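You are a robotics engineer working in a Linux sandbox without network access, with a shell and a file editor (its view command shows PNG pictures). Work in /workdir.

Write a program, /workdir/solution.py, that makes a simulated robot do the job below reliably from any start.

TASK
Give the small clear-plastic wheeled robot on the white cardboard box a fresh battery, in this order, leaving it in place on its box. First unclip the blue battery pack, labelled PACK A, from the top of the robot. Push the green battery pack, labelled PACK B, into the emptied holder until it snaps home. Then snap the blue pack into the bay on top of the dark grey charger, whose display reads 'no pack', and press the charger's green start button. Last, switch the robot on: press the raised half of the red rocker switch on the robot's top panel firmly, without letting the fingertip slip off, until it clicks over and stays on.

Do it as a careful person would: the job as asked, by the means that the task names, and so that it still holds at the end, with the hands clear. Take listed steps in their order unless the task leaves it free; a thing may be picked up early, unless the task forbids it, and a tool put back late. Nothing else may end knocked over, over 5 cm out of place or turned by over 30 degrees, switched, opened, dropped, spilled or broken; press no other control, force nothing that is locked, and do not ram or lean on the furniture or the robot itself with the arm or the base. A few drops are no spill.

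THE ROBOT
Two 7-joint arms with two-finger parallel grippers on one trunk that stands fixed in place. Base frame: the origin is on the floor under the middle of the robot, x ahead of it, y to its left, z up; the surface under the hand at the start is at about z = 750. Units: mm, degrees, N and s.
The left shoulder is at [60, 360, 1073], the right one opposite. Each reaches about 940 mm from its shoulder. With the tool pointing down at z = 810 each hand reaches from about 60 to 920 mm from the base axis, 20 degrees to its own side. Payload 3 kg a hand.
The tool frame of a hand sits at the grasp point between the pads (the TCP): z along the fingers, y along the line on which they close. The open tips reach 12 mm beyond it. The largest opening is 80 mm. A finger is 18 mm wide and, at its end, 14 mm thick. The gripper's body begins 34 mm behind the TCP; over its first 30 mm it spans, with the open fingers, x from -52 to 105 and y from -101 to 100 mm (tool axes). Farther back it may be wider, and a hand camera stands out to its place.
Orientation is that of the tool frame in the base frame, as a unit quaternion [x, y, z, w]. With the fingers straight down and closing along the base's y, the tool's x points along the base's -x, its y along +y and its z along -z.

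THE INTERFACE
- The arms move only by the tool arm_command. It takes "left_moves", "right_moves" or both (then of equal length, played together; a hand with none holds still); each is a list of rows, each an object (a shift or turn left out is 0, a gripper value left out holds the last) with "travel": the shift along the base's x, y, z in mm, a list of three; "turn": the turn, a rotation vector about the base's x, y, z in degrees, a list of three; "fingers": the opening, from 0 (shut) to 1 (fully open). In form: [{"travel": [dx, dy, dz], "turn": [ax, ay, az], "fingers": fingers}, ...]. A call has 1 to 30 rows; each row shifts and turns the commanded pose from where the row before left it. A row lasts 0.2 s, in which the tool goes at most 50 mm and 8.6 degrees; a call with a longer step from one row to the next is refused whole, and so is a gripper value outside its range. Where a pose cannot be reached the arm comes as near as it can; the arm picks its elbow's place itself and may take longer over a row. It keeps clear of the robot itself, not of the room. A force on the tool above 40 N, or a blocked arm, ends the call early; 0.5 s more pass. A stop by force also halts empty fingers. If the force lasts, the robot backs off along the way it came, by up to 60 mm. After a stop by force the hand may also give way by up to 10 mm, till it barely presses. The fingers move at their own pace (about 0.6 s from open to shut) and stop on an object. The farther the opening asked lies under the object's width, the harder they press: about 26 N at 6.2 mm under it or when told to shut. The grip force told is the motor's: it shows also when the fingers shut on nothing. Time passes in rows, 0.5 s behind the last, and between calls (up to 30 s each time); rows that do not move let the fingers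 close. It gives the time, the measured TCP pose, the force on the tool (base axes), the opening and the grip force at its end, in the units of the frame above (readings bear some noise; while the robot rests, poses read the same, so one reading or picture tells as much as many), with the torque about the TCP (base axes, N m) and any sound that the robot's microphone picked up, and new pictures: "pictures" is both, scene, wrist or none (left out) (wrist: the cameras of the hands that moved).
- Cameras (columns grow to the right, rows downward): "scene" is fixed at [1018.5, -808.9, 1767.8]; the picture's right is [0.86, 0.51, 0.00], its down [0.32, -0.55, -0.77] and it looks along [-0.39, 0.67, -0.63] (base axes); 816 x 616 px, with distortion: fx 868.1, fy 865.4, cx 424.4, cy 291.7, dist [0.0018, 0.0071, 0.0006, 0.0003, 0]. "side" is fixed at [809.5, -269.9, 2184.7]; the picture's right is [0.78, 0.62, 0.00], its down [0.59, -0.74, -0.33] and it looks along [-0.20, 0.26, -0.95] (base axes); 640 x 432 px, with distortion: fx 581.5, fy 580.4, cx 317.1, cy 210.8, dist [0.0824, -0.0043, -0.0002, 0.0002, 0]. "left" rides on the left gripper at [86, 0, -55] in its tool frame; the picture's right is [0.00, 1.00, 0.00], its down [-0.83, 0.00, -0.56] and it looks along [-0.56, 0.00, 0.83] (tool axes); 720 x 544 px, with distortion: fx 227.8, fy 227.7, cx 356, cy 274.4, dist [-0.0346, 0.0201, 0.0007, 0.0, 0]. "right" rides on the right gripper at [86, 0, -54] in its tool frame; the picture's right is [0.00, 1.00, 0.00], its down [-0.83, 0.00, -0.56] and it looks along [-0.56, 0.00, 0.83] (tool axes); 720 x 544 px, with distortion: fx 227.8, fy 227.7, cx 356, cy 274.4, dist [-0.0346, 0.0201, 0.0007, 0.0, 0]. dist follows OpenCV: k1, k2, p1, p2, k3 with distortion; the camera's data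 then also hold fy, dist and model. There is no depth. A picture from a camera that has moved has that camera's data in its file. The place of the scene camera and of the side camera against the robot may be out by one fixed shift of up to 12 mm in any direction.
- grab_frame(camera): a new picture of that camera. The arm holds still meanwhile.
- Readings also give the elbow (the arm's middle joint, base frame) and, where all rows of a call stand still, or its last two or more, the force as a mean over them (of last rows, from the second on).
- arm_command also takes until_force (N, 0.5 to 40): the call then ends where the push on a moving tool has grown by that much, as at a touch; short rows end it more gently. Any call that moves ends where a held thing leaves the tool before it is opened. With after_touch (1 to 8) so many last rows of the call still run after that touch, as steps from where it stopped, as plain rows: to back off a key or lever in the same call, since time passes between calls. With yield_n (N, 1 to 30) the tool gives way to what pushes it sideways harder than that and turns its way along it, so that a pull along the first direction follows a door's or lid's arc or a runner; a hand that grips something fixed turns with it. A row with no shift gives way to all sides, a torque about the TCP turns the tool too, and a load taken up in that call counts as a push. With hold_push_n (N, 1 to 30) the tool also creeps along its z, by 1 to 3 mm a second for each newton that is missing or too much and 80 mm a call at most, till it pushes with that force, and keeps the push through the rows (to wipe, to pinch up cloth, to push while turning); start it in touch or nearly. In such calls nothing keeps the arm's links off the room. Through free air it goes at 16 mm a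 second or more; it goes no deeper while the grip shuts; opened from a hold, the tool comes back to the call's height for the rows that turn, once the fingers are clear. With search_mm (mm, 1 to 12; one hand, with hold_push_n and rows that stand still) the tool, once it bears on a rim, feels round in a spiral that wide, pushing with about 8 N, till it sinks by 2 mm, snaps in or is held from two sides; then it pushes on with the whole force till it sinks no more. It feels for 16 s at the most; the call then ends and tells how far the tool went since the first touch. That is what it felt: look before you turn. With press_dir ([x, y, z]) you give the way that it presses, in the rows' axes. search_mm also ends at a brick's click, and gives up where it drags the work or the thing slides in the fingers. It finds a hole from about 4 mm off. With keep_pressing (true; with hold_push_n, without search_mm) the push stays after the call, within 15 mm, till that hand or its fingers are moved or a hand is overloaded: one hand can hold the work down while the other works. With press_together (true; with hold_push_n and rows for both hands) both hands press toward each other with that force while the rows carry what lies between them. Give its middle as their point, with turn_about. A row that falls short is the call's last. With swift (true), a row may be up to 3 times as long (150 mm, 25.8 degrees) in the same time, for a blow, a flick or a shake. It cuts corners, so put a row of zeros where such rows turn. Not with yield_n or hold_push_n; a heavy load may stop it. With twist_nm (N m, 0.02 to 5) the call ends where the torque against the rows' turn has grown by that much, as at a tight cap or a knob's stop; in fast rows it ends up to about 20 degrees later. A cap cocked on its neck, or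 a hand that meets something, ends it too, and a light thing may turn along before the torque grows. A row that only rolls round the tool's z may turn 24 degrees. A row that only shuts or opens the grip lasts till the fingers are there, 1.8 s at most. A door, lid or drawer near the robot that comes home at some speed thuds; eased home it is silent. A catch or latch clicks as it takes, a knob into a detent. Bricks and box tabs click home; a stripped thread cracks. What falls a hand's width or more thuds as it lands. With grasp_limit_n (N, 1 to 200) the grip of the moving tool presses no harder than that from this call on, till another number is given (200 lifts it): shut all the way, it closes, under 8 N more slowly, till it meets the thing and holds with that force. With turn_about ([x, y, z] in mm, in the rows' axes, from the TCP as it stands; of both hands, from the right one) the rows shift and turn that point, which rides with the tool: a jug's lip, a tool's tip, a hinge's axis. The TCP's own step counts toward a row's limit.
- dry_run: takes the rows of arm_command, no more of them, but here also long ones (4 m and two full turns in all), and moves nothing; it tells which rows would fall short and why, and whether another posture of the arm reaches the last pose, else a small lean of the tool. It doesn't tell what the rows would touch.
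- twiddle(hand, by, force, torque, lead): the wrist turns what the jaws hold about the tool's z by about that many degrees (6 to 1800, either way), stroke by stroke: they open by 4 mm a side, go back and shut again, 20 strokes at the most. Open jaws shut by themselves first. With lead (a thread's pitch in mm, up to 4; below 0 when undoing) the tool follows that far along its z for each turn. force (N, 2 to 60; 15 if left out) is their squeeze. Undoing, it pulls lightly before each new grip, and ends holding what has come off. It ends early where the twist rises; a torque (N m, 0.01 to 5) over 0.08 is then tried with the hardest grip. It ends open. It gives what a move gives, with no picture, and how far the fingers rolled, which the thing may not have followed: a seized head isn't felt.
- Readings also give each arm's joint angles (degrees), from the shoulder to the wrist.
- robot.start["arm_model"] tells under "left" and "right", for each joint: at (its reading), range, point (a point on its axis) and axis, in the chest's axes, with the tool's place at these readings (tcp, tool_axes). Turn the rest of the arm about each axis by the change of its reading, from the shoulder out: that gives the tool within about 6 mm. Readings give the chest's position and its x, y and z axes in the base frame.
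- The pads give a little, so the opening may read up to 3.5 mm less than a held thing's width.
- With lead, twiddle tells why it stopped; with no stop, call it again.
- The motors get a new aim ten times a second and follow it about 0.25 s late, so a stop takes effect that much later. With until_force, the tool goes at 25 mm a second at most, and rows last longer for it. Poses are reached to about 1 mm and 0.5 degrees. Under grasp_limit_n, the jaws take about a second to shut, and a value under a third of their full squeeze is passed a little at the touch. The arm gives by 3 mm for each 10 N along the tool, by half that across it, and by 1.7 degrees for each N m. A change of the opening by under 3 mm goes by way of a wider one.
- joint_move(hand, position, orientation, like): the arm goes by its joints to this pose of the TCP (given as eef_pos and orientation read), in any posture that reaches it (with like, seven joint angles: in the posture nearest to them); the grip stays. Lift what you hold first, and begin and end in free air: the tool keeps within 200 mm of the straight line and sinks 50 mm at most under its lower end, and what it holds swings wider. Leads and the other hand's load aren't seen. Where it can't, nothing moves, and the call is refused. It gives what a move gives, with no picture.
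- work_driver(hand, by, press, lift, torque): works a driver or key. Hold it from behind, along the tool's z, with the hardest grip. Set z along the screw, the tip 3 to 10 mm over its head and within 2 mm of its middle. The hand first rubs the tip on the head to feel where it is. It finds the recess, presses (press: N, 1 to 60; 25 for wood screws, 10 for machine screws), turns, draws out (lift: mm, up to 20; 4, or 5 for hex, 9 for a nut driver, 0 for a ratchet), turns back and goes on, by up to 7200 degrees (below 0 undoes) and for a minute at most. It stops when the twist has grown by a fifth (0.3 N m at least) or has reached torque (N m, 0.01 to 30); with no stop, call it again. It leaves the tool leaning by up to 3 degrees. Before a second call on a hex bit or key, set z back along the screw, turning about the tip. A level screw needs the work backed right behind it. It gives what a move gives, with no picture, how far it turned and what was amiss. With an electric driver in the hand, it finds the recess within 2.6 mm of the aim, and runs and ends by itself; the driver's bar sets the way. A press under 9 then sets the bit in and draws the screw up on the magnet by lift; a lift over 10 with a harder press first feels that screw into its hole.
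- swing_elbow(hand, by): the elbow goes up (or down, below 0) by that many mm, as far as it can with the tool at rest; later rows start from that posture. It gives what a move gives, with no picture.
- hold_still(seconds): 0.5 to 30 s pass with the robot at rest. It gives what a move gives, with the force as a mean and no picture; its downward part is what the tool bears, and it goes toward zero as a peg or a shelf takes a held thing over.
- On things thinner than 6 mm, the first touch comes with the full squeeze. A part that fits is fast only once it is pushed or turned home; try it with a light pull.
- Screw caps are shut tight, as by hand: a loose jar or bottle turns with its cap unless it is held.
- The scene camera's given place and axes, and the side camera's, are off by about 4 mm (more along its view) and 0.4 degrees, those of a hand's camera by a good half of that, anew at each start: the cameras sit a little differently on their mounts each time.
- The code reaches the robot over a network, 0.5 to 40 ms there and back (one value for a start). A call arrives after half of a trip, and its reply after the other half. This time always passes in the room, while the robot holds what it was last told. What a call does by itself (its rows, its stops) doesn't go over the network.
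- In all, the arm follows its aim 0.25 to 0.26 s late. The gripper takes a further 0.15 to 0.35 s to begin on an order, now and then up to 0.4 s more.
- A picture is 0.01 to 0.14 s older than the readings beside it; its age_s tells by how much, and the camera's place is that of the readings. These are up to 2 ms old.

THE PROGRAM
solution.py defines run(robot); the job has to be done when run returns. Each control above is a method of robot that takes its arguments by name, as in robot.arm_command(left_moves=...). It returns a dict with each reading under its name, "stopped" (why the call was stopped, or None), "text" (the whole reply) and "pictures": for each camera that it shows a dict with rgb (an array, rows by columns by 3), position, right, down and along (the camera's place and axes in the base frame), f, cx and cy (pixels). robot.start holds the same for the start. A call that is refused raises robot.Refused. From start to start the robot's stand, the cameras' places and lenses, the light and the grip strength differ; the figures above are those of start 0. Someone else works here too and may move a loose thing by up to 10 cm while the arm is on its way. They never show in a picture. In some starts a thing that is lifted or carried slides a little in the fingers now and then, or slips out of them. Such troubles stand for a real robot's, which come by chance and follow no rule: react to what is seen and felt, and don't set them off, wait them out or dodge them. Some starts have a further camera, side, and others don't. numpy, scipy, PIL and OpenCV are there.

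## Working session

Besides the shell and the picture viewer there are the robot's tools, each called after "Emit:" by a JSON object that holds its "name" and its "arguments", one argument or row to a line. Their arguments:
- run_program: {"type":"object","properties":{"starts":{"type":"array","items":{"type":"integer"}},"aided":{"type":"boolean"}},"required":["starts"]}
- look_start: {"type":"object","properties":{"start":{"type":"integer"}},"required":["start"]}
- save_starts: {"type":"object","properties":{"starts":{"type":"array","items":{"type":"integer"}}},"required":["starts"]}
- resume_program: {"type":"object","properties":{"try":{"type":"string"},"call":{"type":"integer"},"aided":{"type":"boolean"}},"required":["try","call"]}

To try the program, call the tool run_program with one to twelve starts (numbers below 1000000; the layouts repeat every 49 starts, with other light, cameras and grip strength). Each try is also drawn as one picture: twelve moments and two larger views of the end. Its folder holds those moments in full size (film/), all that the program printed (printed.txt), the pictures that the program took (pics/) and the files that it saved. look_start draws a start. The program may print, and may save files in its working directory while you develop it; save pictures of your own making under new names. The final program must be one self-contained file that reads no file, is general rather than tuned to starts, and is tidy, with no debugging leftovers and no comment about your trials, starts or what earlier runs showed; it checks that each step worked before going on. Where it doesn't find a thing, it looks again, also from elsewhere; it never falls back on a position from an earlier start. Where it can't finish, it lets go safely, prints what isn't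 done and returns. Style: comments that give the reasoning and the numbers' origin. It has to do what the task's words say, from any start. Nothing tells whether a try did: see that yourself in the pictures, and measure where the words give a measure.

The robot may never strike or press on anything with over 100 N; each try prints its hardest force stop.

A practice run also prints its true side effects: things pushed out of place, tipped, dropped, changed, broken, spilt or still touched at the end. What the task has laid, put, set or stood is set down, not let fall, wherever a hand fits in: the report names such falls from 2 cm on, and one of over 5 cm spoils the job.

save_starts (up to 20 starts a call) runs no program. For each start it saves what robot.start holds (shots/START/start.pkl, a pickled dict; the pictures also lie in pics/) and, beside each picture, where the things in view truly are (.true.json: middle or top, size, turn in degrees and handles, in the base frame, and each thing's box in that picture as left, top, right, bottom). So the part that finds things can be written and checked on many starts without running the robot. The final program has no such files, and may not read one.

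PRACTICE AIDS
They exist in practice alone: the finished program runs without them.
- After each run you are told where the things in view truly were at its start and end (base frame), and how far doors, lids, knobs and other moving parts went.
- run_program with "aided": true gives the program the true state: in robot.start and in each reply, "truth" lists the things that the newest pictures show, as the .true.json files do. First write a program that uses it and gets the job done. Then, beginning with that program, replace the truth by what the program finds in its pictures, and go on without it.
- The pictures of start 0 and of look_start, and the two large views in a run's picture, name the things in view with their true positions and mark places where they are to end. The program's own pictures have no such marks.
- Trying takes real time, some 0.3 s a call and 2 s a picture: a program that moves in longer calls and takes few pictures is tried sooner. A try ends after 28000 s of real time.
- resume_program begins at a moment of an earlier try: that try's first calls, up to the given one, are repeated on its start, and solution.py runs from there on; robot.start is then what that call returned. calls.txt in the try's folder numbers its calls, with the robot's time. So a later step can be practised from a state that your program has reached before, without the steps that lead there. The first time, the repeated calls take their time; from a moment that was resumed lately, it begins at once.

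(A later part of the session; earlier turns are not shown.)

View /tmp/v/a.png

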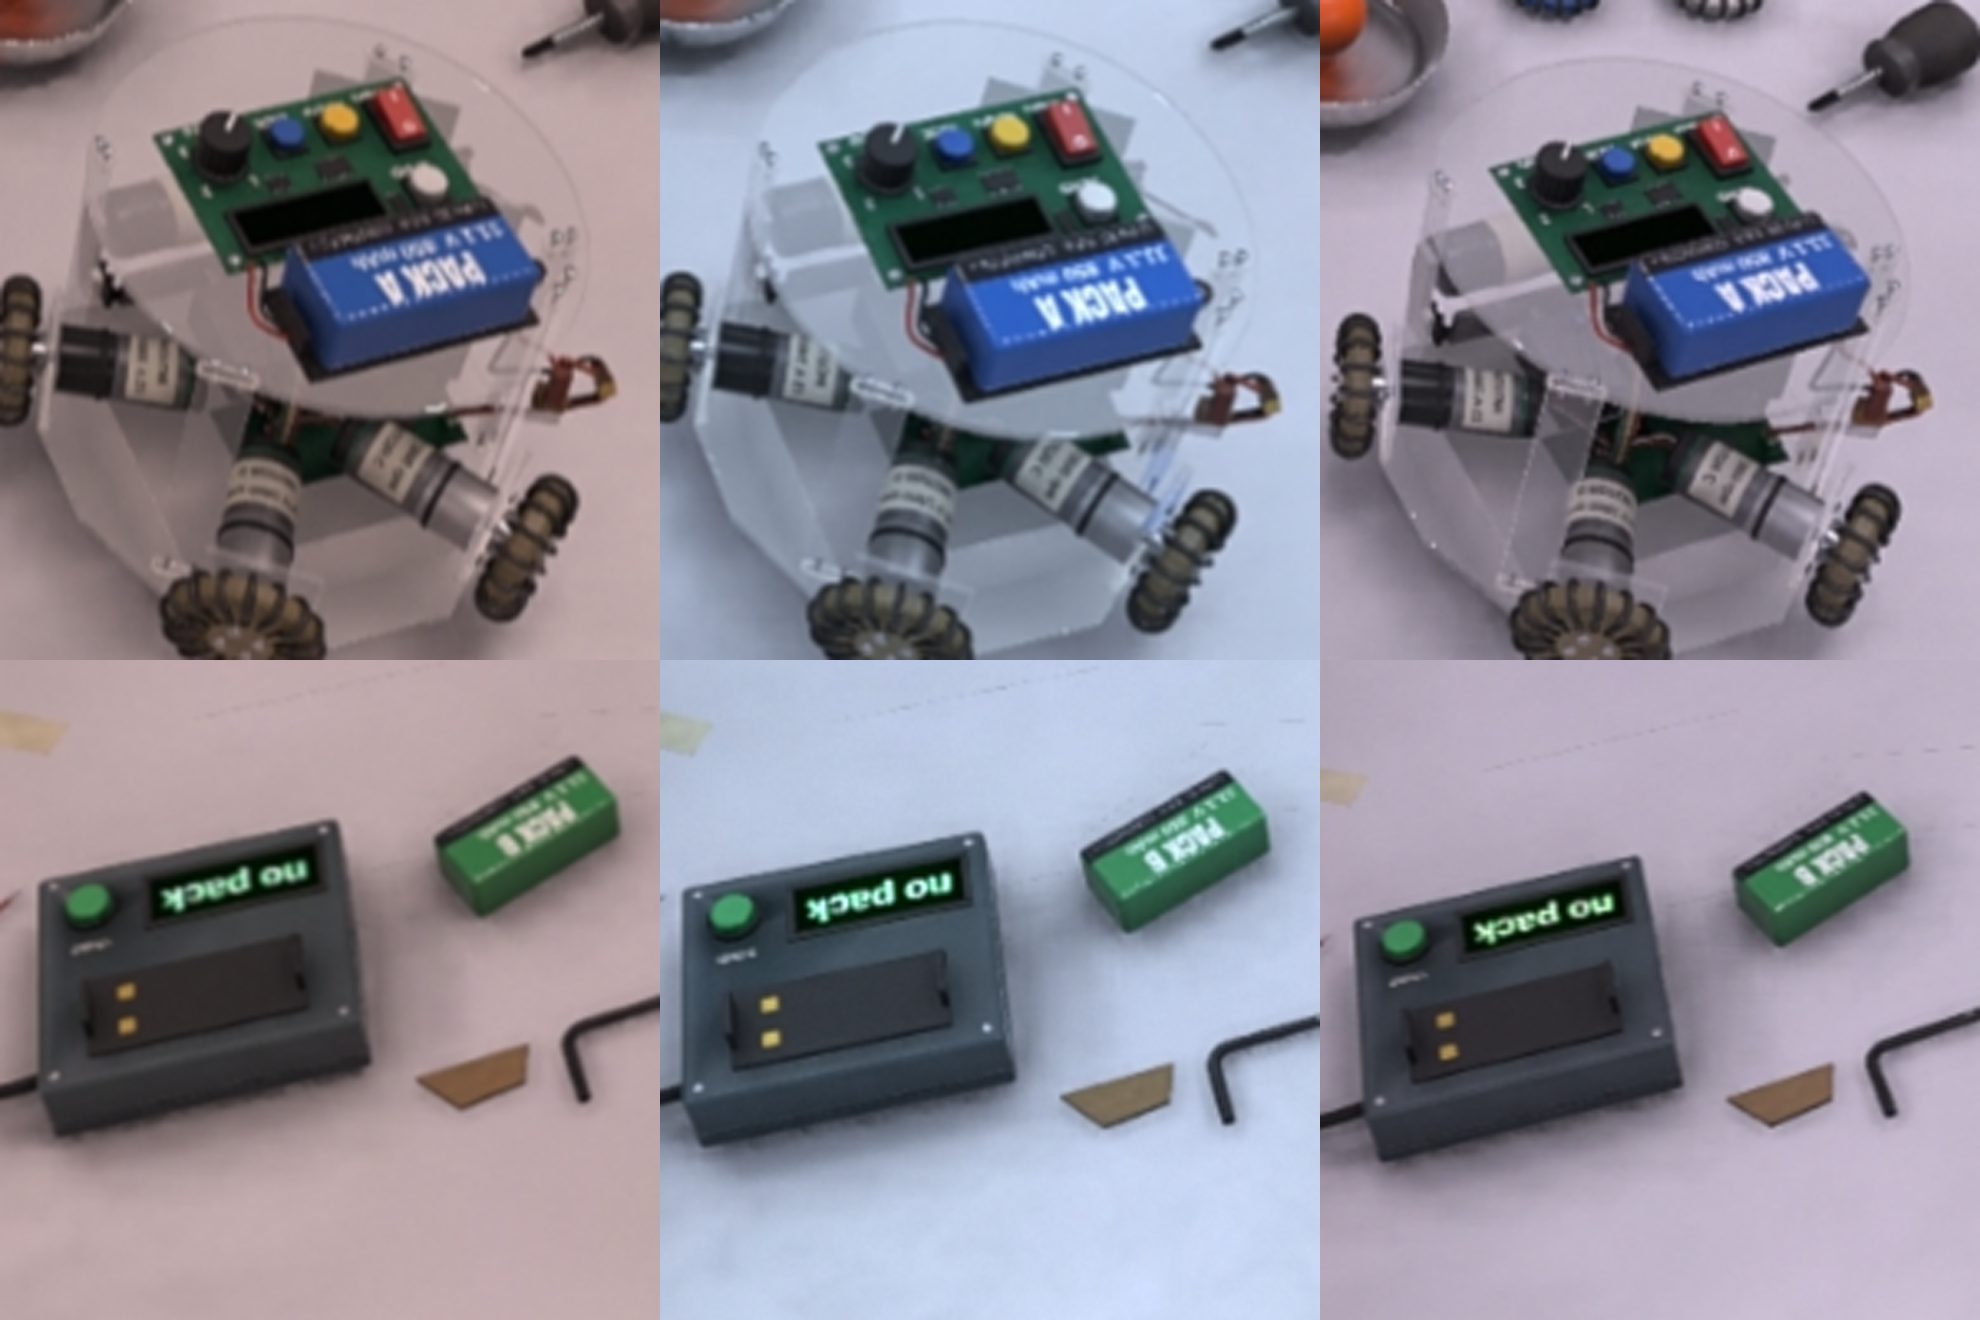

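```bash
mkdir -p /workdir/dev; cd /workdir; cat > dev/base.py <<'E'
import numpy as np, pickle, time
from scipy.spatial.transform import Rotation as Rot
np.set_printoptions(precision=1, suppress=True, linewidth=200)
DOWN = Rot.from_quat([0,1,0,0])
def Rz(a): return Rot.from_euler('z',a,degrees=True)
def Ry(a): return Rot.from_euler('y',a,degrees=True)
def Rx(a): return Rot.from_euler('x',a,degrees=True)
def ori(yaw=0,tilt=0,flip=False):
    return Rz(yaw)*Ry(-tilt)*(Rz(180) if flip else Rz(0))*DOWN
class H:
    shots=[]
    def __init__(s,robot,side):
        s.r=robot; s.side=side; s.last=robot.start
    @property
    def pos(s): return np.array(s.last[s.side+'_eef_pos'])
    @property
    def rot(s): return Rot.from_quat(s.last[s.side+'_orientation'])
    def show(s,tag=''):
        l=s.last; k=s.side
        extra=[x for x in l['text'].split('\n') if not x.startswith(('left_','right_','chest','time'))]
        print(tag,'t',l['time'],s.pos,'F',l[k+'_ft_force'],'M',l[k+'_moment'],'w',l[k+'_grip_width'],l[k+'_grip_force'],'q',np.round(l[k+'_joint angles']),'stop',l['stopped'],extra)
    def cmd(s,rows,**kw):
        s.last=s.r.arm_command(**{s.side+'_moves':rows},**kw); return s.last
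    def go(s,p=None,R=None,fingers=None,step=40,astep=8,rv=None,**kw):
        d=(np.array(p,float)-s.pos) if p is not None else np.zeros(3)
        w=(R*s.rot.inv()).as_rotvec(degrees=True) if R is not None else np.zeros(3)
        if rv is not None: w=np.array(rv,float)
        n=max(1,int(np.ceil(max(np.linalg.norm(d)/step,np.linalg.norm(w)/astep))))
        row={'travel':list(d/n),'turn':list(w/n)}
        if fingers is not None: row['fingers']=fingers
        while n>0:
            k=min(n,30); s.cmd([row]*k,**kw); n-=k
            if s.last['stopped']: break
        return s.last
    def by(s,d,**kw): return s.go(s.pos+d,**kw)
    def grip(s,f,**kw): return s.cmd([{'fingers':f}],**kw)
    def pic(s,tag,cam=None):
        cam=cam or s.side
        r=s.r.grab_frame(camera=cam)
        p=r['pictures'][cam]
        H.shots.append(dict(tag=tag,cam=cam,pic=p,pos=s.pos,quat=s.rot.as_quat(),w=s.last[s.side+'_grip_width'],truth=r.get('truth')))
        pickle.dump(H.shots,open('shots.pkl','wb'))
        return p
def aim(target,dist,R):
    "TCP position so that the camera's axis hits target at dist"
    return np.array(target)-R.apply([-0.5618,0,0.8272])*dist-R.apply([86,0,-55])
E
cat dev/base.py > solution.py; cat >> solution.py <<'E'
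def run(robot):
    import os; print(os.getcwd(), os.listdir('.'), os.path.exists('/workdir/dev/base.py'))
    L=H(robot,'left'); R=H(robot,'right')
    A=np.array([824,282,935.])
    # right: charger close-ups
    C=np.array([584,-200,785.])
    for i,(yaw,tilt,d) in enumerate([(0,-34,160),(0,0,140),(0,10,135),(90,0,140),(-70,0,140)]):
        o=ori(yaw,tilt); p=aim(C,d,o); p[2]=max(p[2],825)
        R.go(p,o); R.show('R%d'%i); R.pic('chg%d'%i)
    R.go([450,-350,1000],ori())
    L.go(L.pos,rv=[0,0,-180],astep=20); L.show('flip')
    for i,(yaw,tilt,d) in enumerate([(0,30,250),(0,30,150),(0,0,150),(50,0,150),(90,0,150),(140,0,150),(180,0,150),(260,0,150)]):
        o=ori(yaw,tilt,True); p=aim(A,d,o); p[2]=max(p[2],975)
        L.go(p,o); L.show('L%d'%i); L.pic('A%d'%i)
        if i==1: L.pic('sceneA','scene'); L.pic('sideA','side')
E
```

```text
(no output)
```

Emit:
{"name": "run_program", "arguments": {
  "starts": [0],
  "aided": true
}}

```text
start 0: the program ran to its end; ended at 32 s after 30 calls; force stops 0; side effects: none; picture: runs/003_start0/film.png
truly, at the start (base frame, mm): wheeled chassis middle [781.0, 288.0, 857.0], turned -90.0 degrees; pack charger middle [562.0, -200.0, 774.0], turned -90.0 degrees; charger start button middle [533.0, -239.0, 785.0], slid to -0.0 (shut 0.0, open 2.0); chassis power switch middle [758.0, 316.0, 924.0], turned to -12.0 degrees (shut -12.0, open 12.0); roller button middle [754.0, 296.0, 922.0], slid to -0.0 (shut 0.0, open 2.0); kick button middle [754.0, 276.0, 922.0], slid to -0.0 (shut 0.0, open 2.0); speed dial middle [757.0, 250.0, 928.0], turned to 0.0 degrees (shut 0.0, open 270.0); zero button middle [786.0, 312.0, 922.0], slid to -0.0 (shut 0.0, open 2.0); battery pack middle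 [824.0, 282.0, 930.0], turned -90.0 degrees; wooden gear middle [708.0, 331.0, 837.0], turned to 0.0 degrees (shut 0.0, open 360.0); dribbler roller middle [710.0, 279.0, 828.0], turned to -0.0 degrees (shut 0.0, open 360.0); spoked wheel middle [730.0, 361.0, 806.0], turned to 0.0 degrees (shut 0.0, open 360.0); orange ball middle [525.0, 280.0, 785.0], turned -90.0 degrees; kicker plate middle [724.0, 280.0, 802.0], slid to -0.0 (shut 0.0, open 12.0); spare battery pack middle [525.0, -65.0, 763.0], turned -66.0 degrees
truly, at the end (base frame, mm): wheeled chassis middle [781.0, 288.0, 857.0], turned -90.0 degrees; pack charger middle [562.0, -200.0, 774.0], turned -90.0 degrees; charger start button middle [533.0, -239.0, 785.0], slid to -0.0 (shut 0.0, open 2.0); chassis power switch middle [758.0, 316.0, 924.0], turned to -12.0 degrees (shut -12.0, open 12.0); battery pack middle [824.0, 282.0, 930.0], turned -90.0 degrees; zero button middle [786.0, 312.0, 922.0], slid to -0.0 (shut 0.0, open 2.0); speed dial middle [757.0, 250.0, 928.0], turned to 0.0 degrees (shut 0.0, open 270.0); kick button middle [754.0, 276.0, 922.0], slid to -0.0 (shut 0.0, open 2.0); roller button middle [754.0, 296.0, 922.0], slid to -0.0 (shut 0.0, open 2.0); third spoked wheel middle [861.0, 334.0, 806.0], turned to 0.0 degrees (shut 0.0, open 360.0); wooden gear middle [708.0, 331.0, 837.0], turned to 0.0 degrees (shut 0.0, open 360.0); fourth spoked wheel middle [860.0, 226.0, 806.0], turned to -0.0 degrees (shut 0.0, open 360.0); dribbler roller middle [710.0, 279.0, 828.0], turned to -0.0 degrees (shut 0.0, open 360.0); kicker plate middle [724.0, 280.0, 802.0], slid to -0.0 (shut 0.0, open 12.0); mailer box lid middle [760.0, 281.0, 782.0], turned to -0.0 degrees (shut 0.0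, open 170.0); spoked wheel middle [730.0, 361.0, 806.0], turned to 0.0 degrees (shut 0.0, open 360.0)
truly, parts that move: charger start button slides from 0 (shut) to 2 (open) mm: -0 at the start, -0 to -0 on the way, -0 at the end; chassis power switch turns from -12 (shut) to 12 (open) degrees: -12 at the start, -12 to -12 on the way, -12 at the end; roller button slides from 0 (shut) to 2 (open) mm: -0 at the start, -0 to -0 on the way, -0 at the end; kick button slides from 0 (shut) to 2 (open) mm: -0 at the start, -0 to -0 on the way, -0 at the end; speed dial turns from 0 (shut) to 270 (open) degrees: 0 at the start, 0 to 0 on the way, 0 at the end; zero button slides from 0 (shut) to 2 (open) mm: -0 at the start, -0 to -0 on the way, -0 at the end; wooden gear turns from 0 (shut) to 360 (open) degrees: 0 at the start, 0 to 0 on the way, 0 at the end; dribbler roller turns from 0 (shut) to 360 (open) degrees: -0 at the start, -0 to -0 on the way, -0 at the end
turn about the tool's z of: [140.0, -260.0]"]
R2 t 5.2 [ 585.3 -198.8  843.2] F [0.1, 0.5, 1.0] M [0.01, 0.01, 0.03] w 79.8 0.2 q [ 21.  20.  -4. 134.  -4.  17.  22.] stop None ["right joints allow a turn about the tool's z of: [140.0, -270.0]"]
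R3 t 8.2 [ 583.3 -194.2  845.8] F [0.7, 0.5, 0.1] M [0.01, 0.0, -0.02] w 79.8 0.0 q [ -1.  22.  18. 127. -13.  32. -64.] stop None ["right joints allow a turn about the tool's z of: [230.0, -170.0]"]
R4 t 12.9 [ 588.5 -207.2  844.6] F [0.3, -0.1, 0.4] M [-0.01, 0.01, 0.0] w 79.8 0.0 q [ 27.  22. -10. 127.   7.  31.  81.] stop None ["right joints allow a turn about the tool's z of: [70.0, -330.0]"]
flip t 17.6 [ 582.2  326.2 1218.6] F [-0.5, -0.1, 0.5] M [0.0, -0.03, 0.03] w 79.8 0.0 q [  10.   -7.   -6.  105.   -1.   82. -176.] stop None ["left joints allow a turn about the tool's z of: [30.0, -290.0]"]
L0 t 19.5 [ 794.5  285.  1092.6] F [0.0, 0.5, 1.6] M [0.02, 0.02, -0.02] w 79.8 0.1 q [  10.   20.   -5.   99.   -3.   31. -171.] stop None ["left joints allow a turn about the tool's z of: [40.0, -320.0]"]
L1 t 20.8 [785.9 278.1 994.8] F [0.1, 0.0, -0.3] M [0.01, -0.03, 0.02] w 79.8 0.1 q [  10.   25.   -4.  107.   -5.   18. -169.] stop None ["left joints allow a turn about the tool's z of: [70.0, -330.0]"]
L2 t 22.4 [ 825.6  283.  1004.6] F [0.0, -0.9, -0.4] M [0.03, 0.0, -0.02] w 79.8 0.1 q [   7.   48.   -2.   56.    2.   76. -175.] stop None ["left joints allow a turn about the tool's z of: [40.0, -310.0]"]
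L3 t 24.3 [ 821.1  282.2 1003.8] F [-0.2, -0.8, 0.4] M [-0.02, -0.02, -0.02] w 79.8 0.0 q [  11.   46.   -8.   59.    6.   75. -127.] stop None ["left joints allow a turn about the tool's z of: [90.0, -260.0]"]
L4 t 26.2 [ 823.7  279.8 1004.6] F [-0.5, 0.5, 0.0] M [-0.02, -0.01, 0.03] w 79.8 0.1 q [ 13.  48. -13.  57.  10.  76. -88.] stop None ["left joints allow a turn about the tool's z of: [130.0, -220.0]"]
L5 t 28.2 [ 825.8  281.6 1002.8] F [-0.6, 0.1, 0.7] M [-0.01, -0.03, -0.02] w 79.8 0.0 q [ 18.  50. -22.  56.  17.  78. -40.] stop None ["left joints allow a turn about the tool's z of: [180.0, -170.0]"]
L6 t 29.7 [ 826.1  281.3 1005.5] F [0.2, -0.3, 0.0] M [0.01, 0.0, -0.01] w 79.8 0.0 q [ 20.  51. -27.  55.  21.  78.  -2.] stop None ["left joints allow a turn about the tool's z of: [220.0, -130.0]"]
L7 t 32.3 [ 824.6  283.4 1003.9] F [-0.2, -0.2, -0.4] M [-0.02, -0.01, 0.01] w 79.8 0.0 q [ 26.  53. -39.  56.  30.  79.  74.] stop None ["left joints allow a turn about the tool's z of: [300.0, -50.0]"]
```

```bash
cd /workdir; ls runs/003_start0 runs/003_start0/*/ | head -80; head -5 runs/003_start0/printed.txt; cat runs/003_start0/calls.txt | head -8
```

```text
runs/003_start0:
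calls.txt
film
film.png
pics
printed.txt
shots.pkl
solution.py

runs/003_start0/film/:
00_0s.png
01_5s.png
02_5s.png
03_13s.png
04_20s.png
05_20s.png
06_21s.png
07_21s.png
08_26s.png
09_32s.png
10_32s.png
11_32s.png

runs/003_start0/pics/:
000_left.json
000_left.png
000_right.json
000_right.png
000_scene.json
000_scene.png
000_side.json
000_side.png
002_right.json
002_right.png
004_right.json
004_right.png
007_right.json
007_right.png
009_right.json
009_right.png
012_right.json
012_right.png
017_left.json
017_left.png
019_left.json
019_left.png
020_scene.json
020_scene.png
021_side.json
021_side.png
023_left.json
023_left.png
025_left.json
025_left.png
028_left.json
028_left.png
030_left.json
030_left.png
032_left.json
032_left.png
035_left.json
035_left.png
/workdir/runs/003_start0 ['.link', 'solution.py', 'printed.txt', 'pics'] True
R0 t 2.6 [ 626.2 -197.5  852.2] F [0.6, 0.3, 0.8] M [-0.02, -0.01, 0.02] w 79.8 0.0 q [12. 43.  2. 85.  6. 85. 11.] stop None ["right joints allow a turn about the tool's z of: [120.0, -250.0]"]
R1 t 4.3 [ 589.2 -202.   845. ] F [-0.4, 0.4, 0.4] M [-0.01, -0.02, 0.02] w 79.8 0.0 q [ 18.  22.  -1. 127.   0.  31.  16.] stop None ["right joints allow a turn about the tool's z of: [140.0, -260.0]"]
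R2 t 5.2 [ 585.3 -198.8  843.2] F [0.1, 0.5, 1.0] M [0.01, 0.01, 0.03] w 79.8 0.2 q [ 21.  20.  -4. 134.  -4.  17.  22.] stop None ["right joints allow a turn about the tool's z of: [140.0, -270.0]"]
R3 t 8.2 [ 583.3 -194.2  845.8] F [0.7, 0.5, 0.1] M [0.01, 0.0, -0.02] w 79.8 0.0 q [ -1.  22.  18. 127. -13.  32. -64.] stop None ["right joints allow a turn about the tool's z of: [230.0, -170.0]"]
1 2.6 s arm_command
2 2.6 s grab_frame
3 4.3 s arm_command
4 4.3 s grab_frame
5 5.2 s arm_command
6 5.3 s grab_frame
7 8.2 s arm_command
8 8.2 s grab_frame
```

View /workdir/runs/003_start0/film.png

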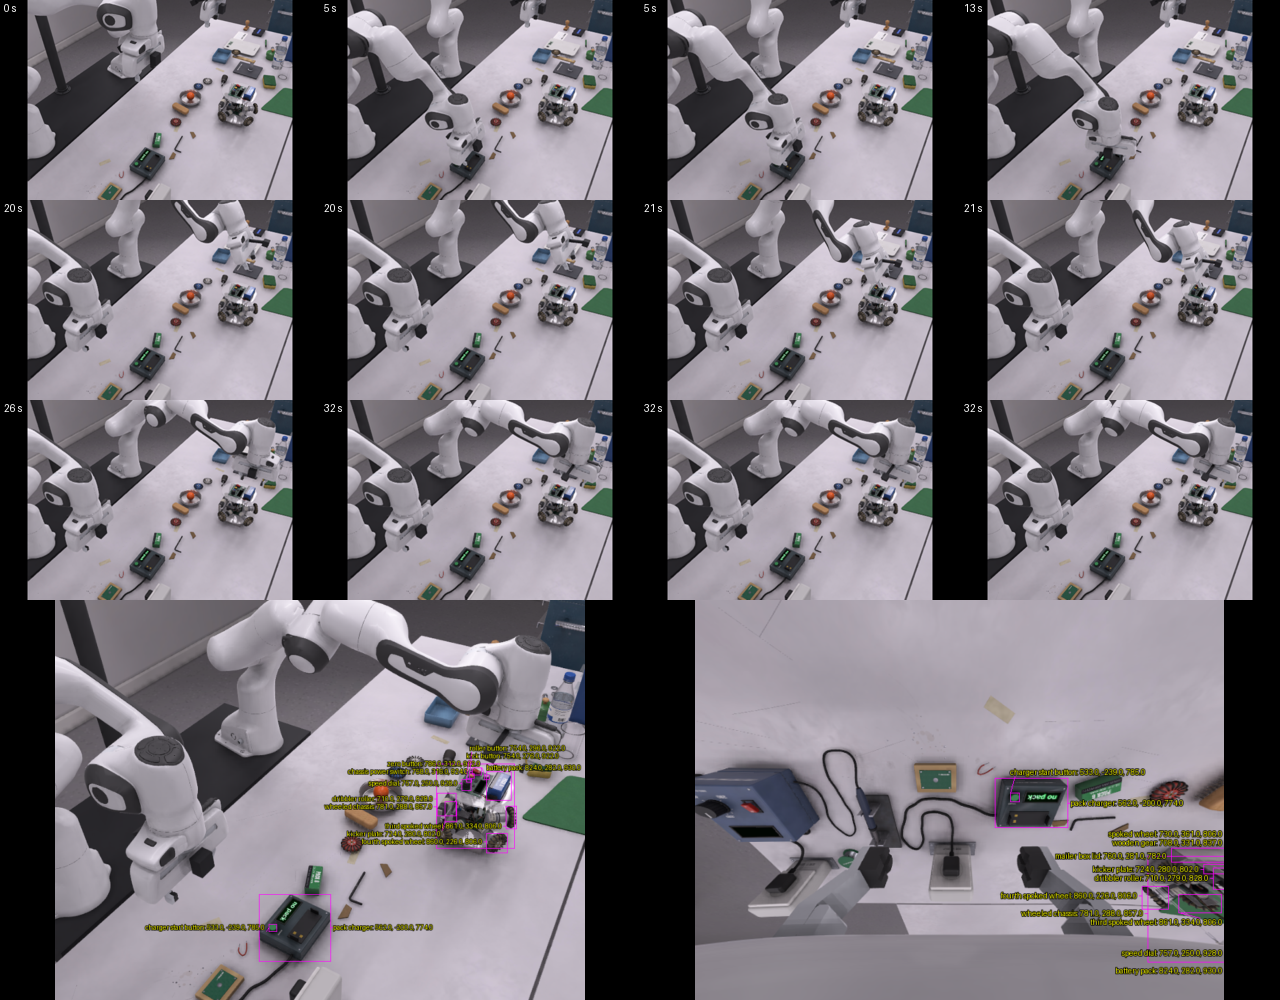

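```bash
cd /workdir; cat > /tmp/zoom.py <<'E'
import sys,cv2,numpy as np
# zoom.py out cols scale x0 y0 x1 y1 files...
o=sys.argv[1]; cols=int(sys.argv[2]); k=float(sys.argv[3]); x0,y0,x1,y1=map(int,sys.argv[4:8])
ims=[cv2.resize(cv2.imread(f)[y0:y1,x0:x1],None,fx=k,fy=k,interpolation=cv2.INTER_CUBIC) for f in sys.argv[8:]]
while len(ims)%cols: ims.append(ims[0]*0)
cv2.imwrite(o,np.vstack([np.hstack(ims[i:i+cols]) for i in range(0,len(ims),cols)]))
E
P=runs/003_start0/pics; python3 /tmp/zoom.py /tmp/v/a.png 3 2.5 236 170 476 380 $P/0{02,04,07,09,12}_right.png $P/017_left.png;  python3 /tmp/zoom.py /tmp/v/b.png 3 2.5 236 150 476 390 $P/0{19,23,25,28,32,35}_left.png
```

```text
(no output)
```

View /tmp/v/a.png

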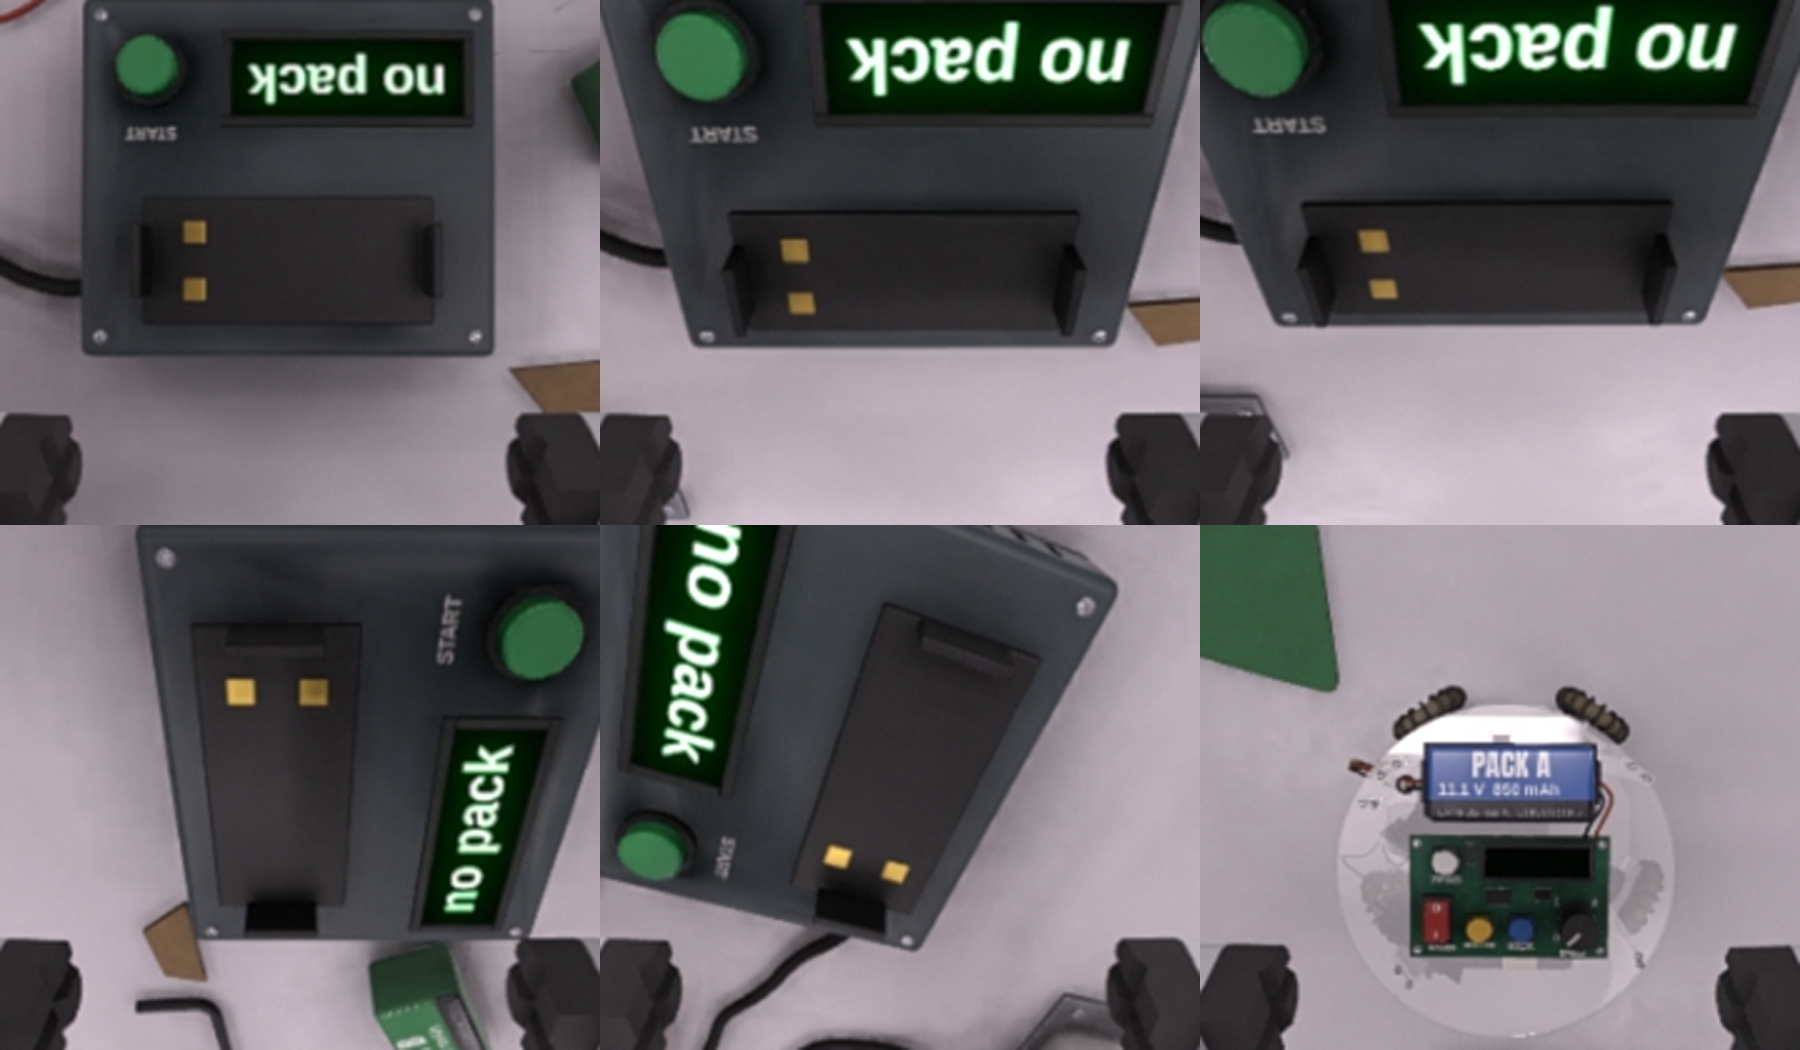

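View /tmp/v/b.png

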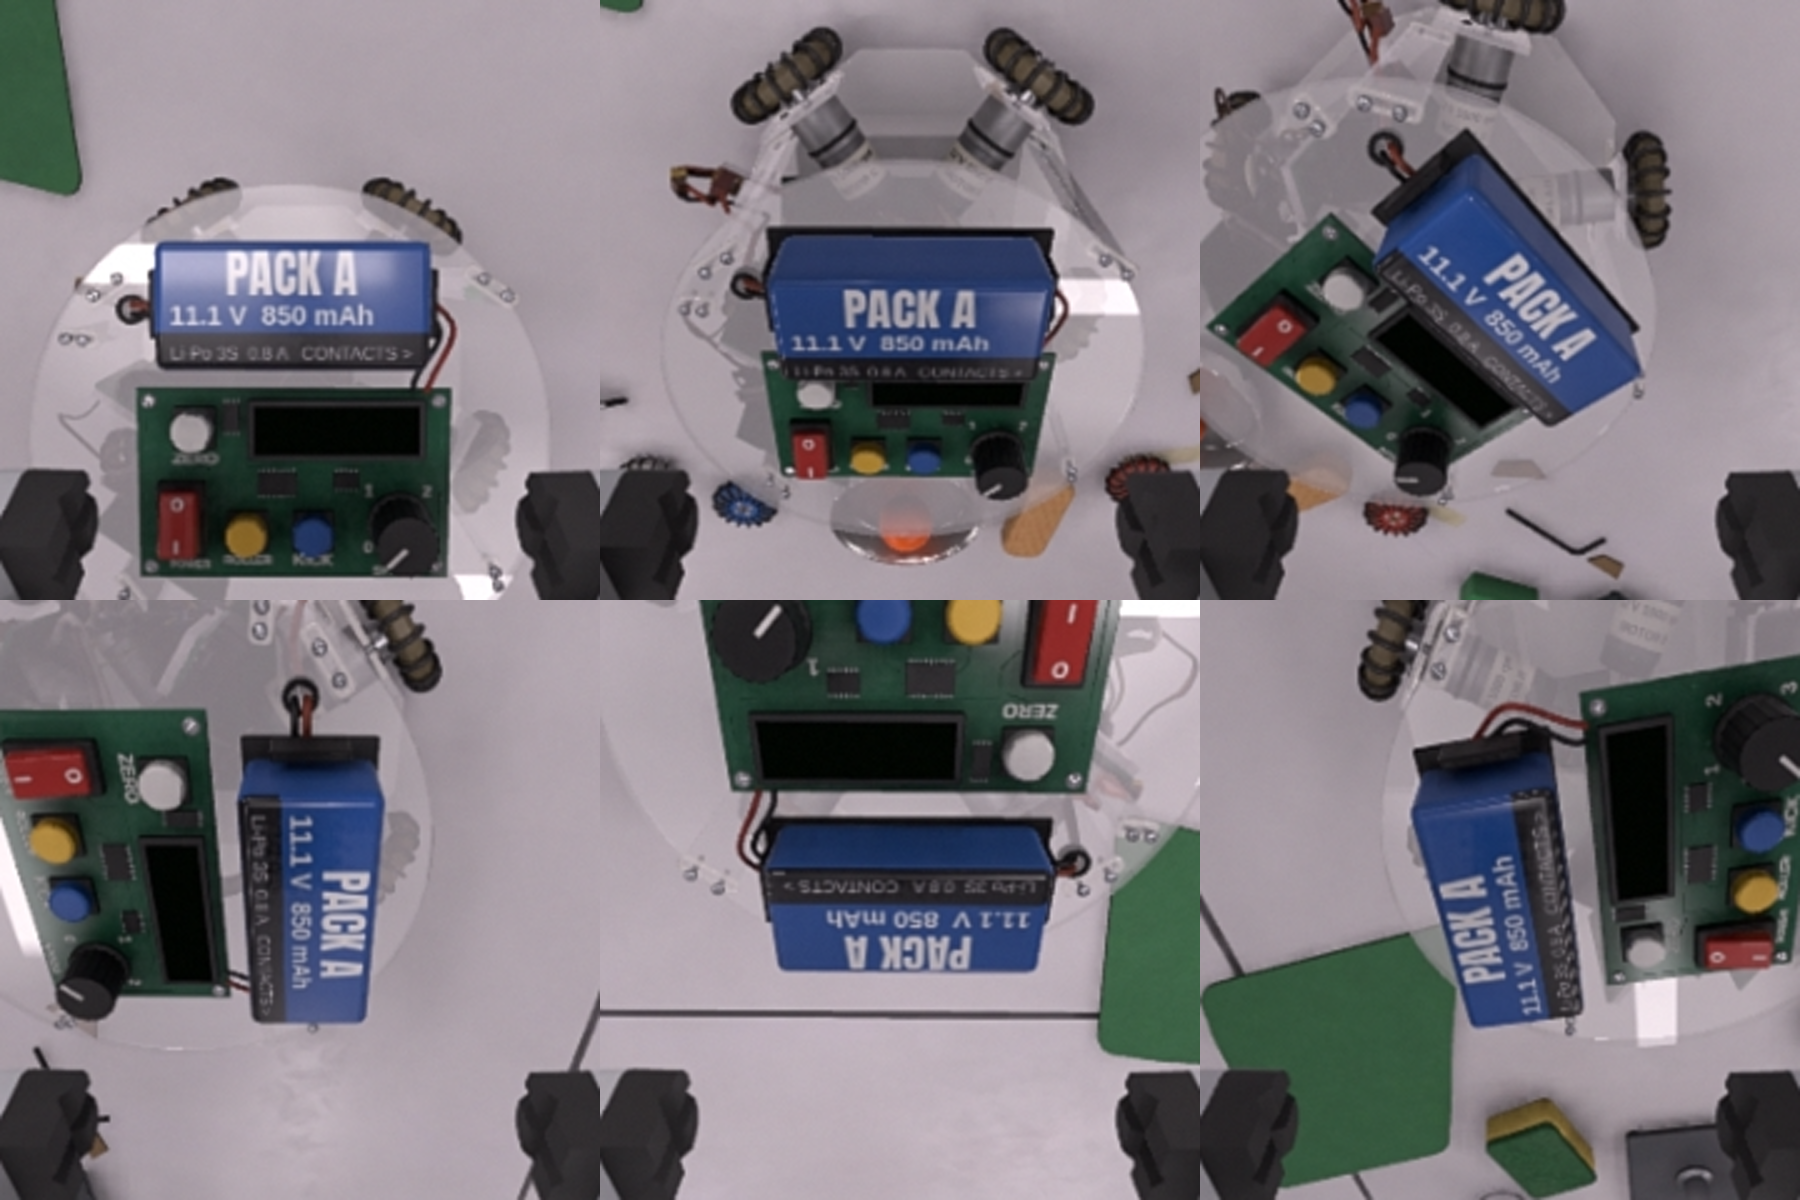

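```bash
cd /workdir; cat > dev/vis.py <<'E'
import numpy as np, cv2, pickle, json
def project(c,P):
    d=np.asarray(P,float)-c['position']
    z=d@np.asarray(c['along']); x=d@np.asarray(c['right'])/z; y=d@np.asarray(c['down'])/z
    k1,k2,p1,p2,k3=c['dist']; r2=x*x+y*y; g=1+r2*(k1+r2*(k2+r2*k3))
    xd=x*g+2*p1*x*y+p2*(r2+2*x*x); yd=y*g+p1*(r2+2*y*y)+2*p2*x*y
    return np.stack([c['cx']+c['f']*xd,c['cy']+c['fy']*yd],-1)
def ray(c,uv):
    K=np.array([[c['f'],0,c['cx']],[0,c['fy'],c['cy']],[0,0,1]])
    n=cv2.undistortPoints(np.array(uv,float).reshape(-1,1,2),K,np.array(c['dist'],float)).reshape(-1,2)
    d=n[:,:1]*np.array(c['right'])+n[:,1:]*np.array(c['down'])+np.array(c['along'])
    return d/np.linalg.norm(d,axis=1,keepdims=True)
def plane(c,o,u,v,hu,hv,s):
    a=np.arange(-hu,hu+1e-6,1/s); b=np.arange(-hv,hv+1e-6,1/s)
    P=np.array(o,float)+a[None,:,None]*np.array(u,float)+b[:,None,None]*np.array(v,float)
    m=project(c,P).astype(np.float32)
    return cv2.remap(c['rgb'],m[...,0],m[...,1],cv2.INTER_CUBIC)
def grid(im,hu,hv,s,st=10):
    im=im.copy()
    for a in range(-int(hu//st)*st,int(hu)+1,st):
        x=int(round((a+hu)*s)); im[::4,min(x,im.shape[1]-1)]=(0,255,255); cv2.putText(im,str(a),(x+2,12),0,.4,(255,255,0))
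    for a in range(-int(hv//st)*st,int(hv)+1,st):
        y=int(round((a+hv)*s)); im[min(y,im.shape[0]-1),::4]=(0,255,255); cv2.putText(im,str(a),(2,y-2),0,.4,(255,255,0))
    return im
def save(ims,cols,f='/tmp/v/a.png'):
    ims=list(ims)
    h=max(i.shape[0] for i in ims); w=max(i.shape[1] for i in ims)
    ims=[np.pad(i if i.ndim==3 else np.dstack([i]*3),((0,h-i.shape[0]),(0,w-i.shape[1]),(0,0))) for i in ims]
    while len(ims)%cols: ims.append(ims[0]*0)
    cv2.imwrite(f,np.vstack([np.hstack(ims[i:i+cols]) for i in range(0,len(ims),cols)])[...,::-1])
def shots(run): return {s['tag']:s for s in pickle.load(open(f'/workdir/runs/{run}/shots.pkl','rb'))}
def gam(im,g=0.6): return (255*(im/255.)**g).astype(np.uint8)
E
cat > /tmp/t.py <<'E'
import sys; sys.path.insert(0,'/workdir/dev')
from vis import *
S=shots('003_start0')
from scipy.spatial.transform import Rotation as Rot
for k,s in S.items():
    if s['cam'] in('left','right'):
        p=s['pic']; R=Rot.from_quat(s['quat']); print(k,R.inv().apply(p['position']-s['pos']).round(2),R.inv().apply(p['along']).round(4),p['age_s'], s['quat'].round(4))
ims=[grid(gam(plane(S[k]['pic'],[562,-200,784],[0,-1,0],[-1,0,0],65,58,5)),65,58,5) for k in('chg0','chg1','chg3')]
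ims+=[grid(gam(plane(S[k]['pic'],[790,282,919],[0,-1,0],[-1,0,0],65,58,5)),65,58,5) for k in('A1','A6','A4')]
save(ims,3)
E
python3 /tmp/t.py
```

```text
chg0 [ 86.8   -0.76 -54.77] [-0.5619 -0.0014  0.8272] 0.033 [ 0.      0.9561 -0.001  -0.293 ]
chg1 [ 85.97  -0.61 -55.42] [-5.603e-01 -3.000e-04  8.283e-01] 0.028 [ 0.     1.    -0.001  0.003]
chg2 [ 86.18  -0.89 -55.12] [-5.617e-01  7.000e-04  8.274e-01] 0.042 [0.001  0.9965 0.002  0.084 ]
chg3 [ 86.4    0.84 -55.2 ] [-5.613e-01  8.000e-04  8.276e-01] 0.04 [ 0.7081 -0.7061  0.      0.    ]
chg4 [ 85.26  -0.95 -55.8 ] [-0.5627 -0.0014  0.8267] 0.018 [0.5762 0.8173 0.001  0.    ]
A0 [ 85.3    0.36 -54.98] [-5.628e-01  1.000e-04  8.265e-01] 0.019 [0.9664 0.003  0.2571 0.001 ]
A1 [ 85.33   0.18 -55.  ] [-5.626e-01 -4.000e-04  8.268e-01] 0.025 [ 0.9651 -0.002   0.262   0.001 ]
A2 [ 85.09   0.57 -54.67] [-5.632e-01  7.000e-04  8.263e-01] 0.037 [ 1.     0.001 -0.001  0.   ]
A3 [ 84.94  -0.21 -54.78] [-5.632e-01  6.000e-04  8.263e-01] 0.025 [ 0.9067  0.4218 -0.002   0.001 ]
A4 [ 85.4   -0.38 -54.9 ] [-0.563  -0.001   0.8264] 0.026 [ 0.7076  0.7066 -0.001  -0.001 ]
A5 [ 85.53  -0.61 -54.72] [-0.5626 -0.0014  0.8268] 0.023 [ 0.3389  0.9408  0.001  -0.002 ]
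A6 [ 86.02  -0.43 -54.56] [-0.5629 -0.0019  0.8265] 0.032 [-0.001  1.     0.    -0.002]
A7 [ 86.29   0.34 -55.02] [-5.609e-01 -2.000e-04  8.278e-01] 0.027 [-0.6429  0.7659  0.002   0.003 ]
```

View /tmp/v/a.png

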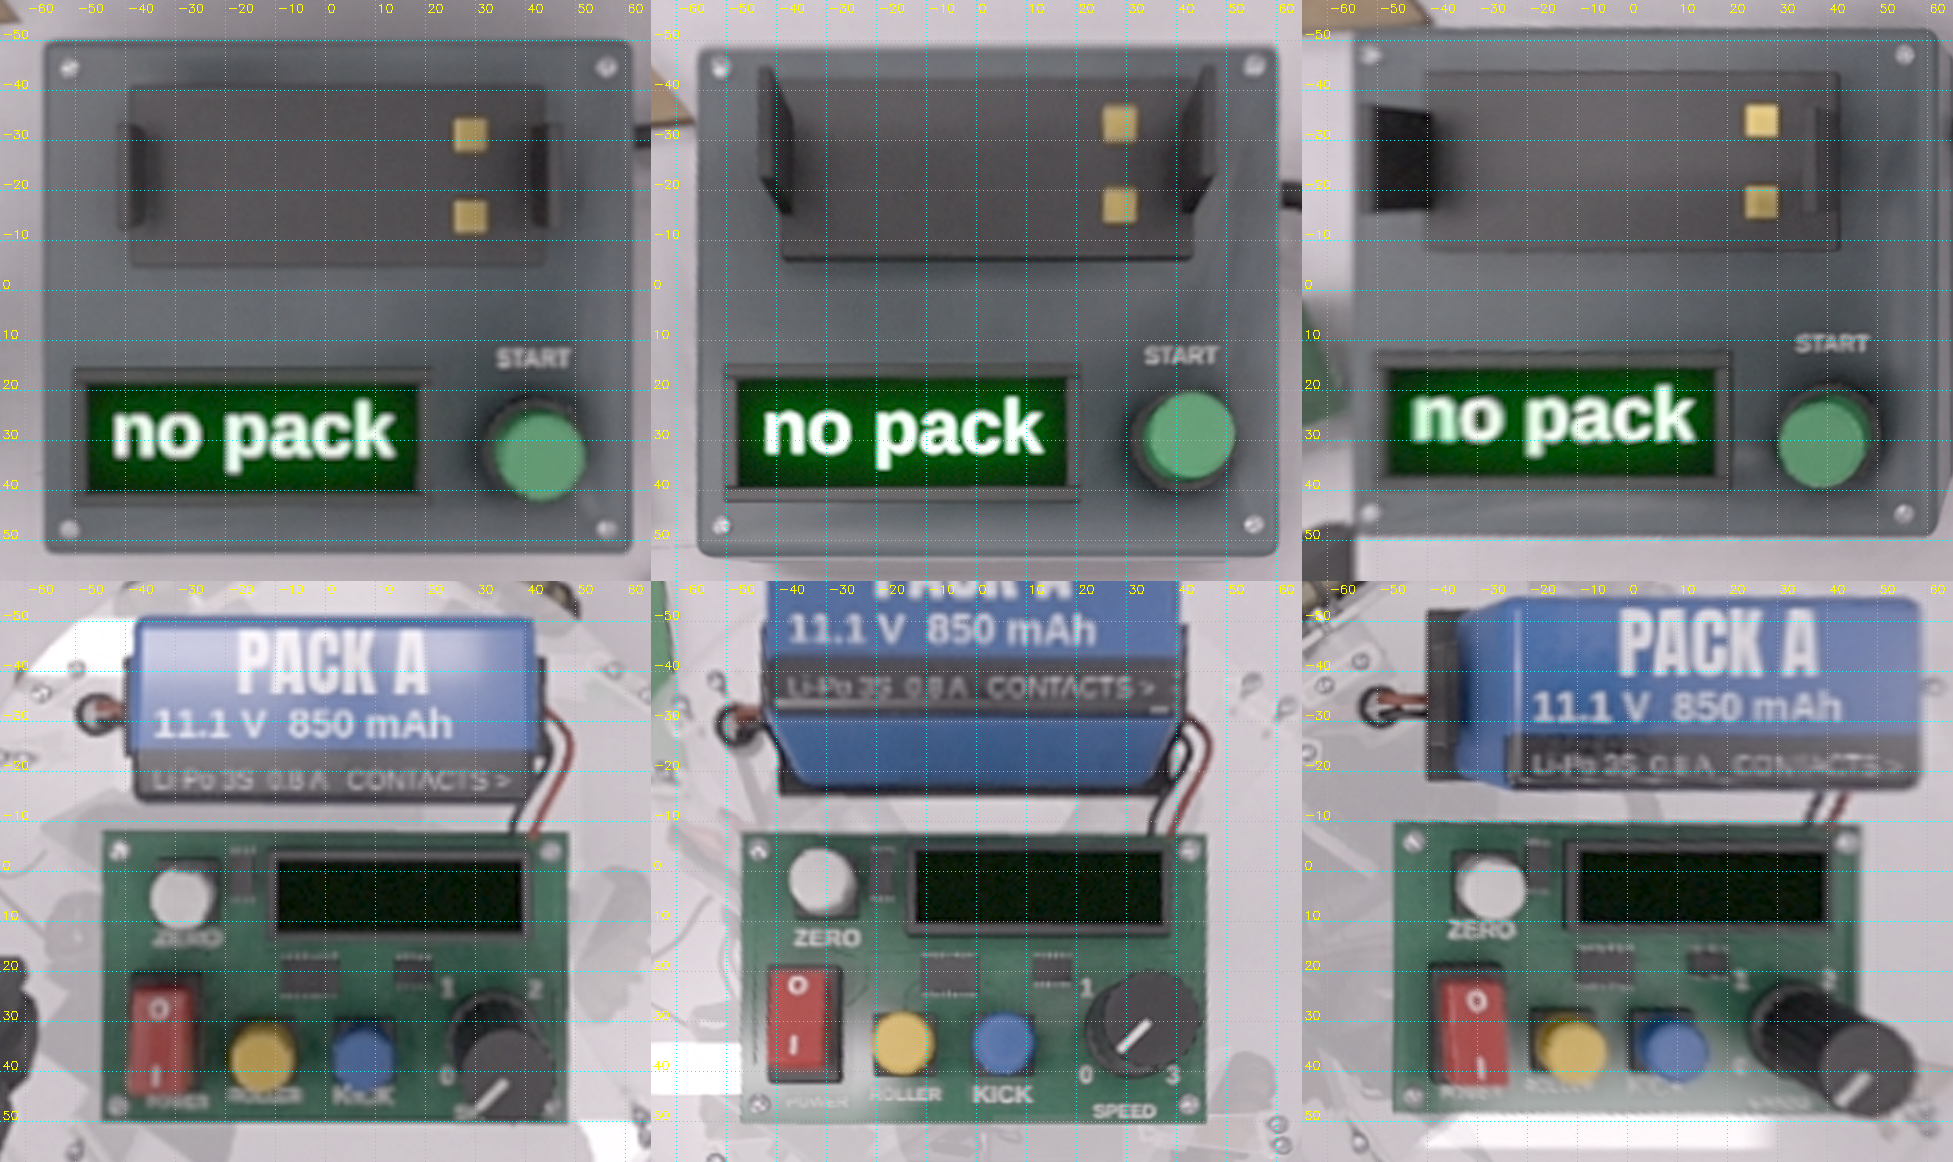

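```bash
cd /workdir; python3 - <<'E'
s=open('dev/base.py').read()
s=s.replace("""        p=r['pictures'][cam]
""","""        p=r['pictures'][cam]; s.last=r
""")
s=s.replace("if not x.startswith(('left_','right_','chest','time'))]","if not x.startswith(('left_','right_','chest','time','left joints','right joints'))]")
s=s.replace("def aim(","""    def fine(s,p,R,**kw):
        s.go(p,R,**kw); s.cmd([{}]*2)
        for i in range(3):
            e=np.linalg.norm(s.pos-p); a=np.degrees((R*s.rot.inv()).magnitude())
            print('   err',round(e,2),round(a,2), s.pos-p)
            if e<0.4 and a<0.25: break
            s.go(p,R); s.cmd([{}]*2)
def truth(r,*names):
    for t in r.get('truth') or []:
        if t['name'] in names: print('   TRUE',{k:t[k] for k in t if k in('name','centre','yaw','tilt','now')})
def aim(""")
open('dev/base.py','w').write(s)
E
cat dev/base.py > solution.py; cat >> solution.py <<'E'
def run(robot):
    L=H(robot,'left'); R=H(robot,'right')
    print(type(robot.start['truth']), str(robot.start['truth'])[:300])
    A=np.array([924,232,943.])
    L.go(L.pos,rv=[0,0,-180],astep=20); L.show('flip')
    o=ori(0,26,True)
    zt=o.apply([0,0,1])
    G=A+[0,0,3]-[4,0,0]
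    L.fine(G+[-30,0,60],o); L.show('above'); L.pic('above')
    L.fine(G+[0,0,25],o); L.show('above2'); L.pic('above2')
    L.go(G,o,step=5,until_force=4); L.show('down'); L.cmd([{}]*3); L.show('rest'); L.pic('open')
    L.grip(0); L.show('shut'); L.cmd([{}]*3); L.show('rest'); L.pic('shut'); L.pic('shut_s','scene')
    for i in range(14):
        L.cmd([{'travel':[0,0,1.5]},{},{}]); L.show('pull%d'%i)
    L.pic('pulled'); truth(L.last,'battery pack','wheeled chassis'); L.pic('pulled_s','scene'); truth(L.last,'battery pack','wheeled chassis')
E
```

```text
(no output)
```

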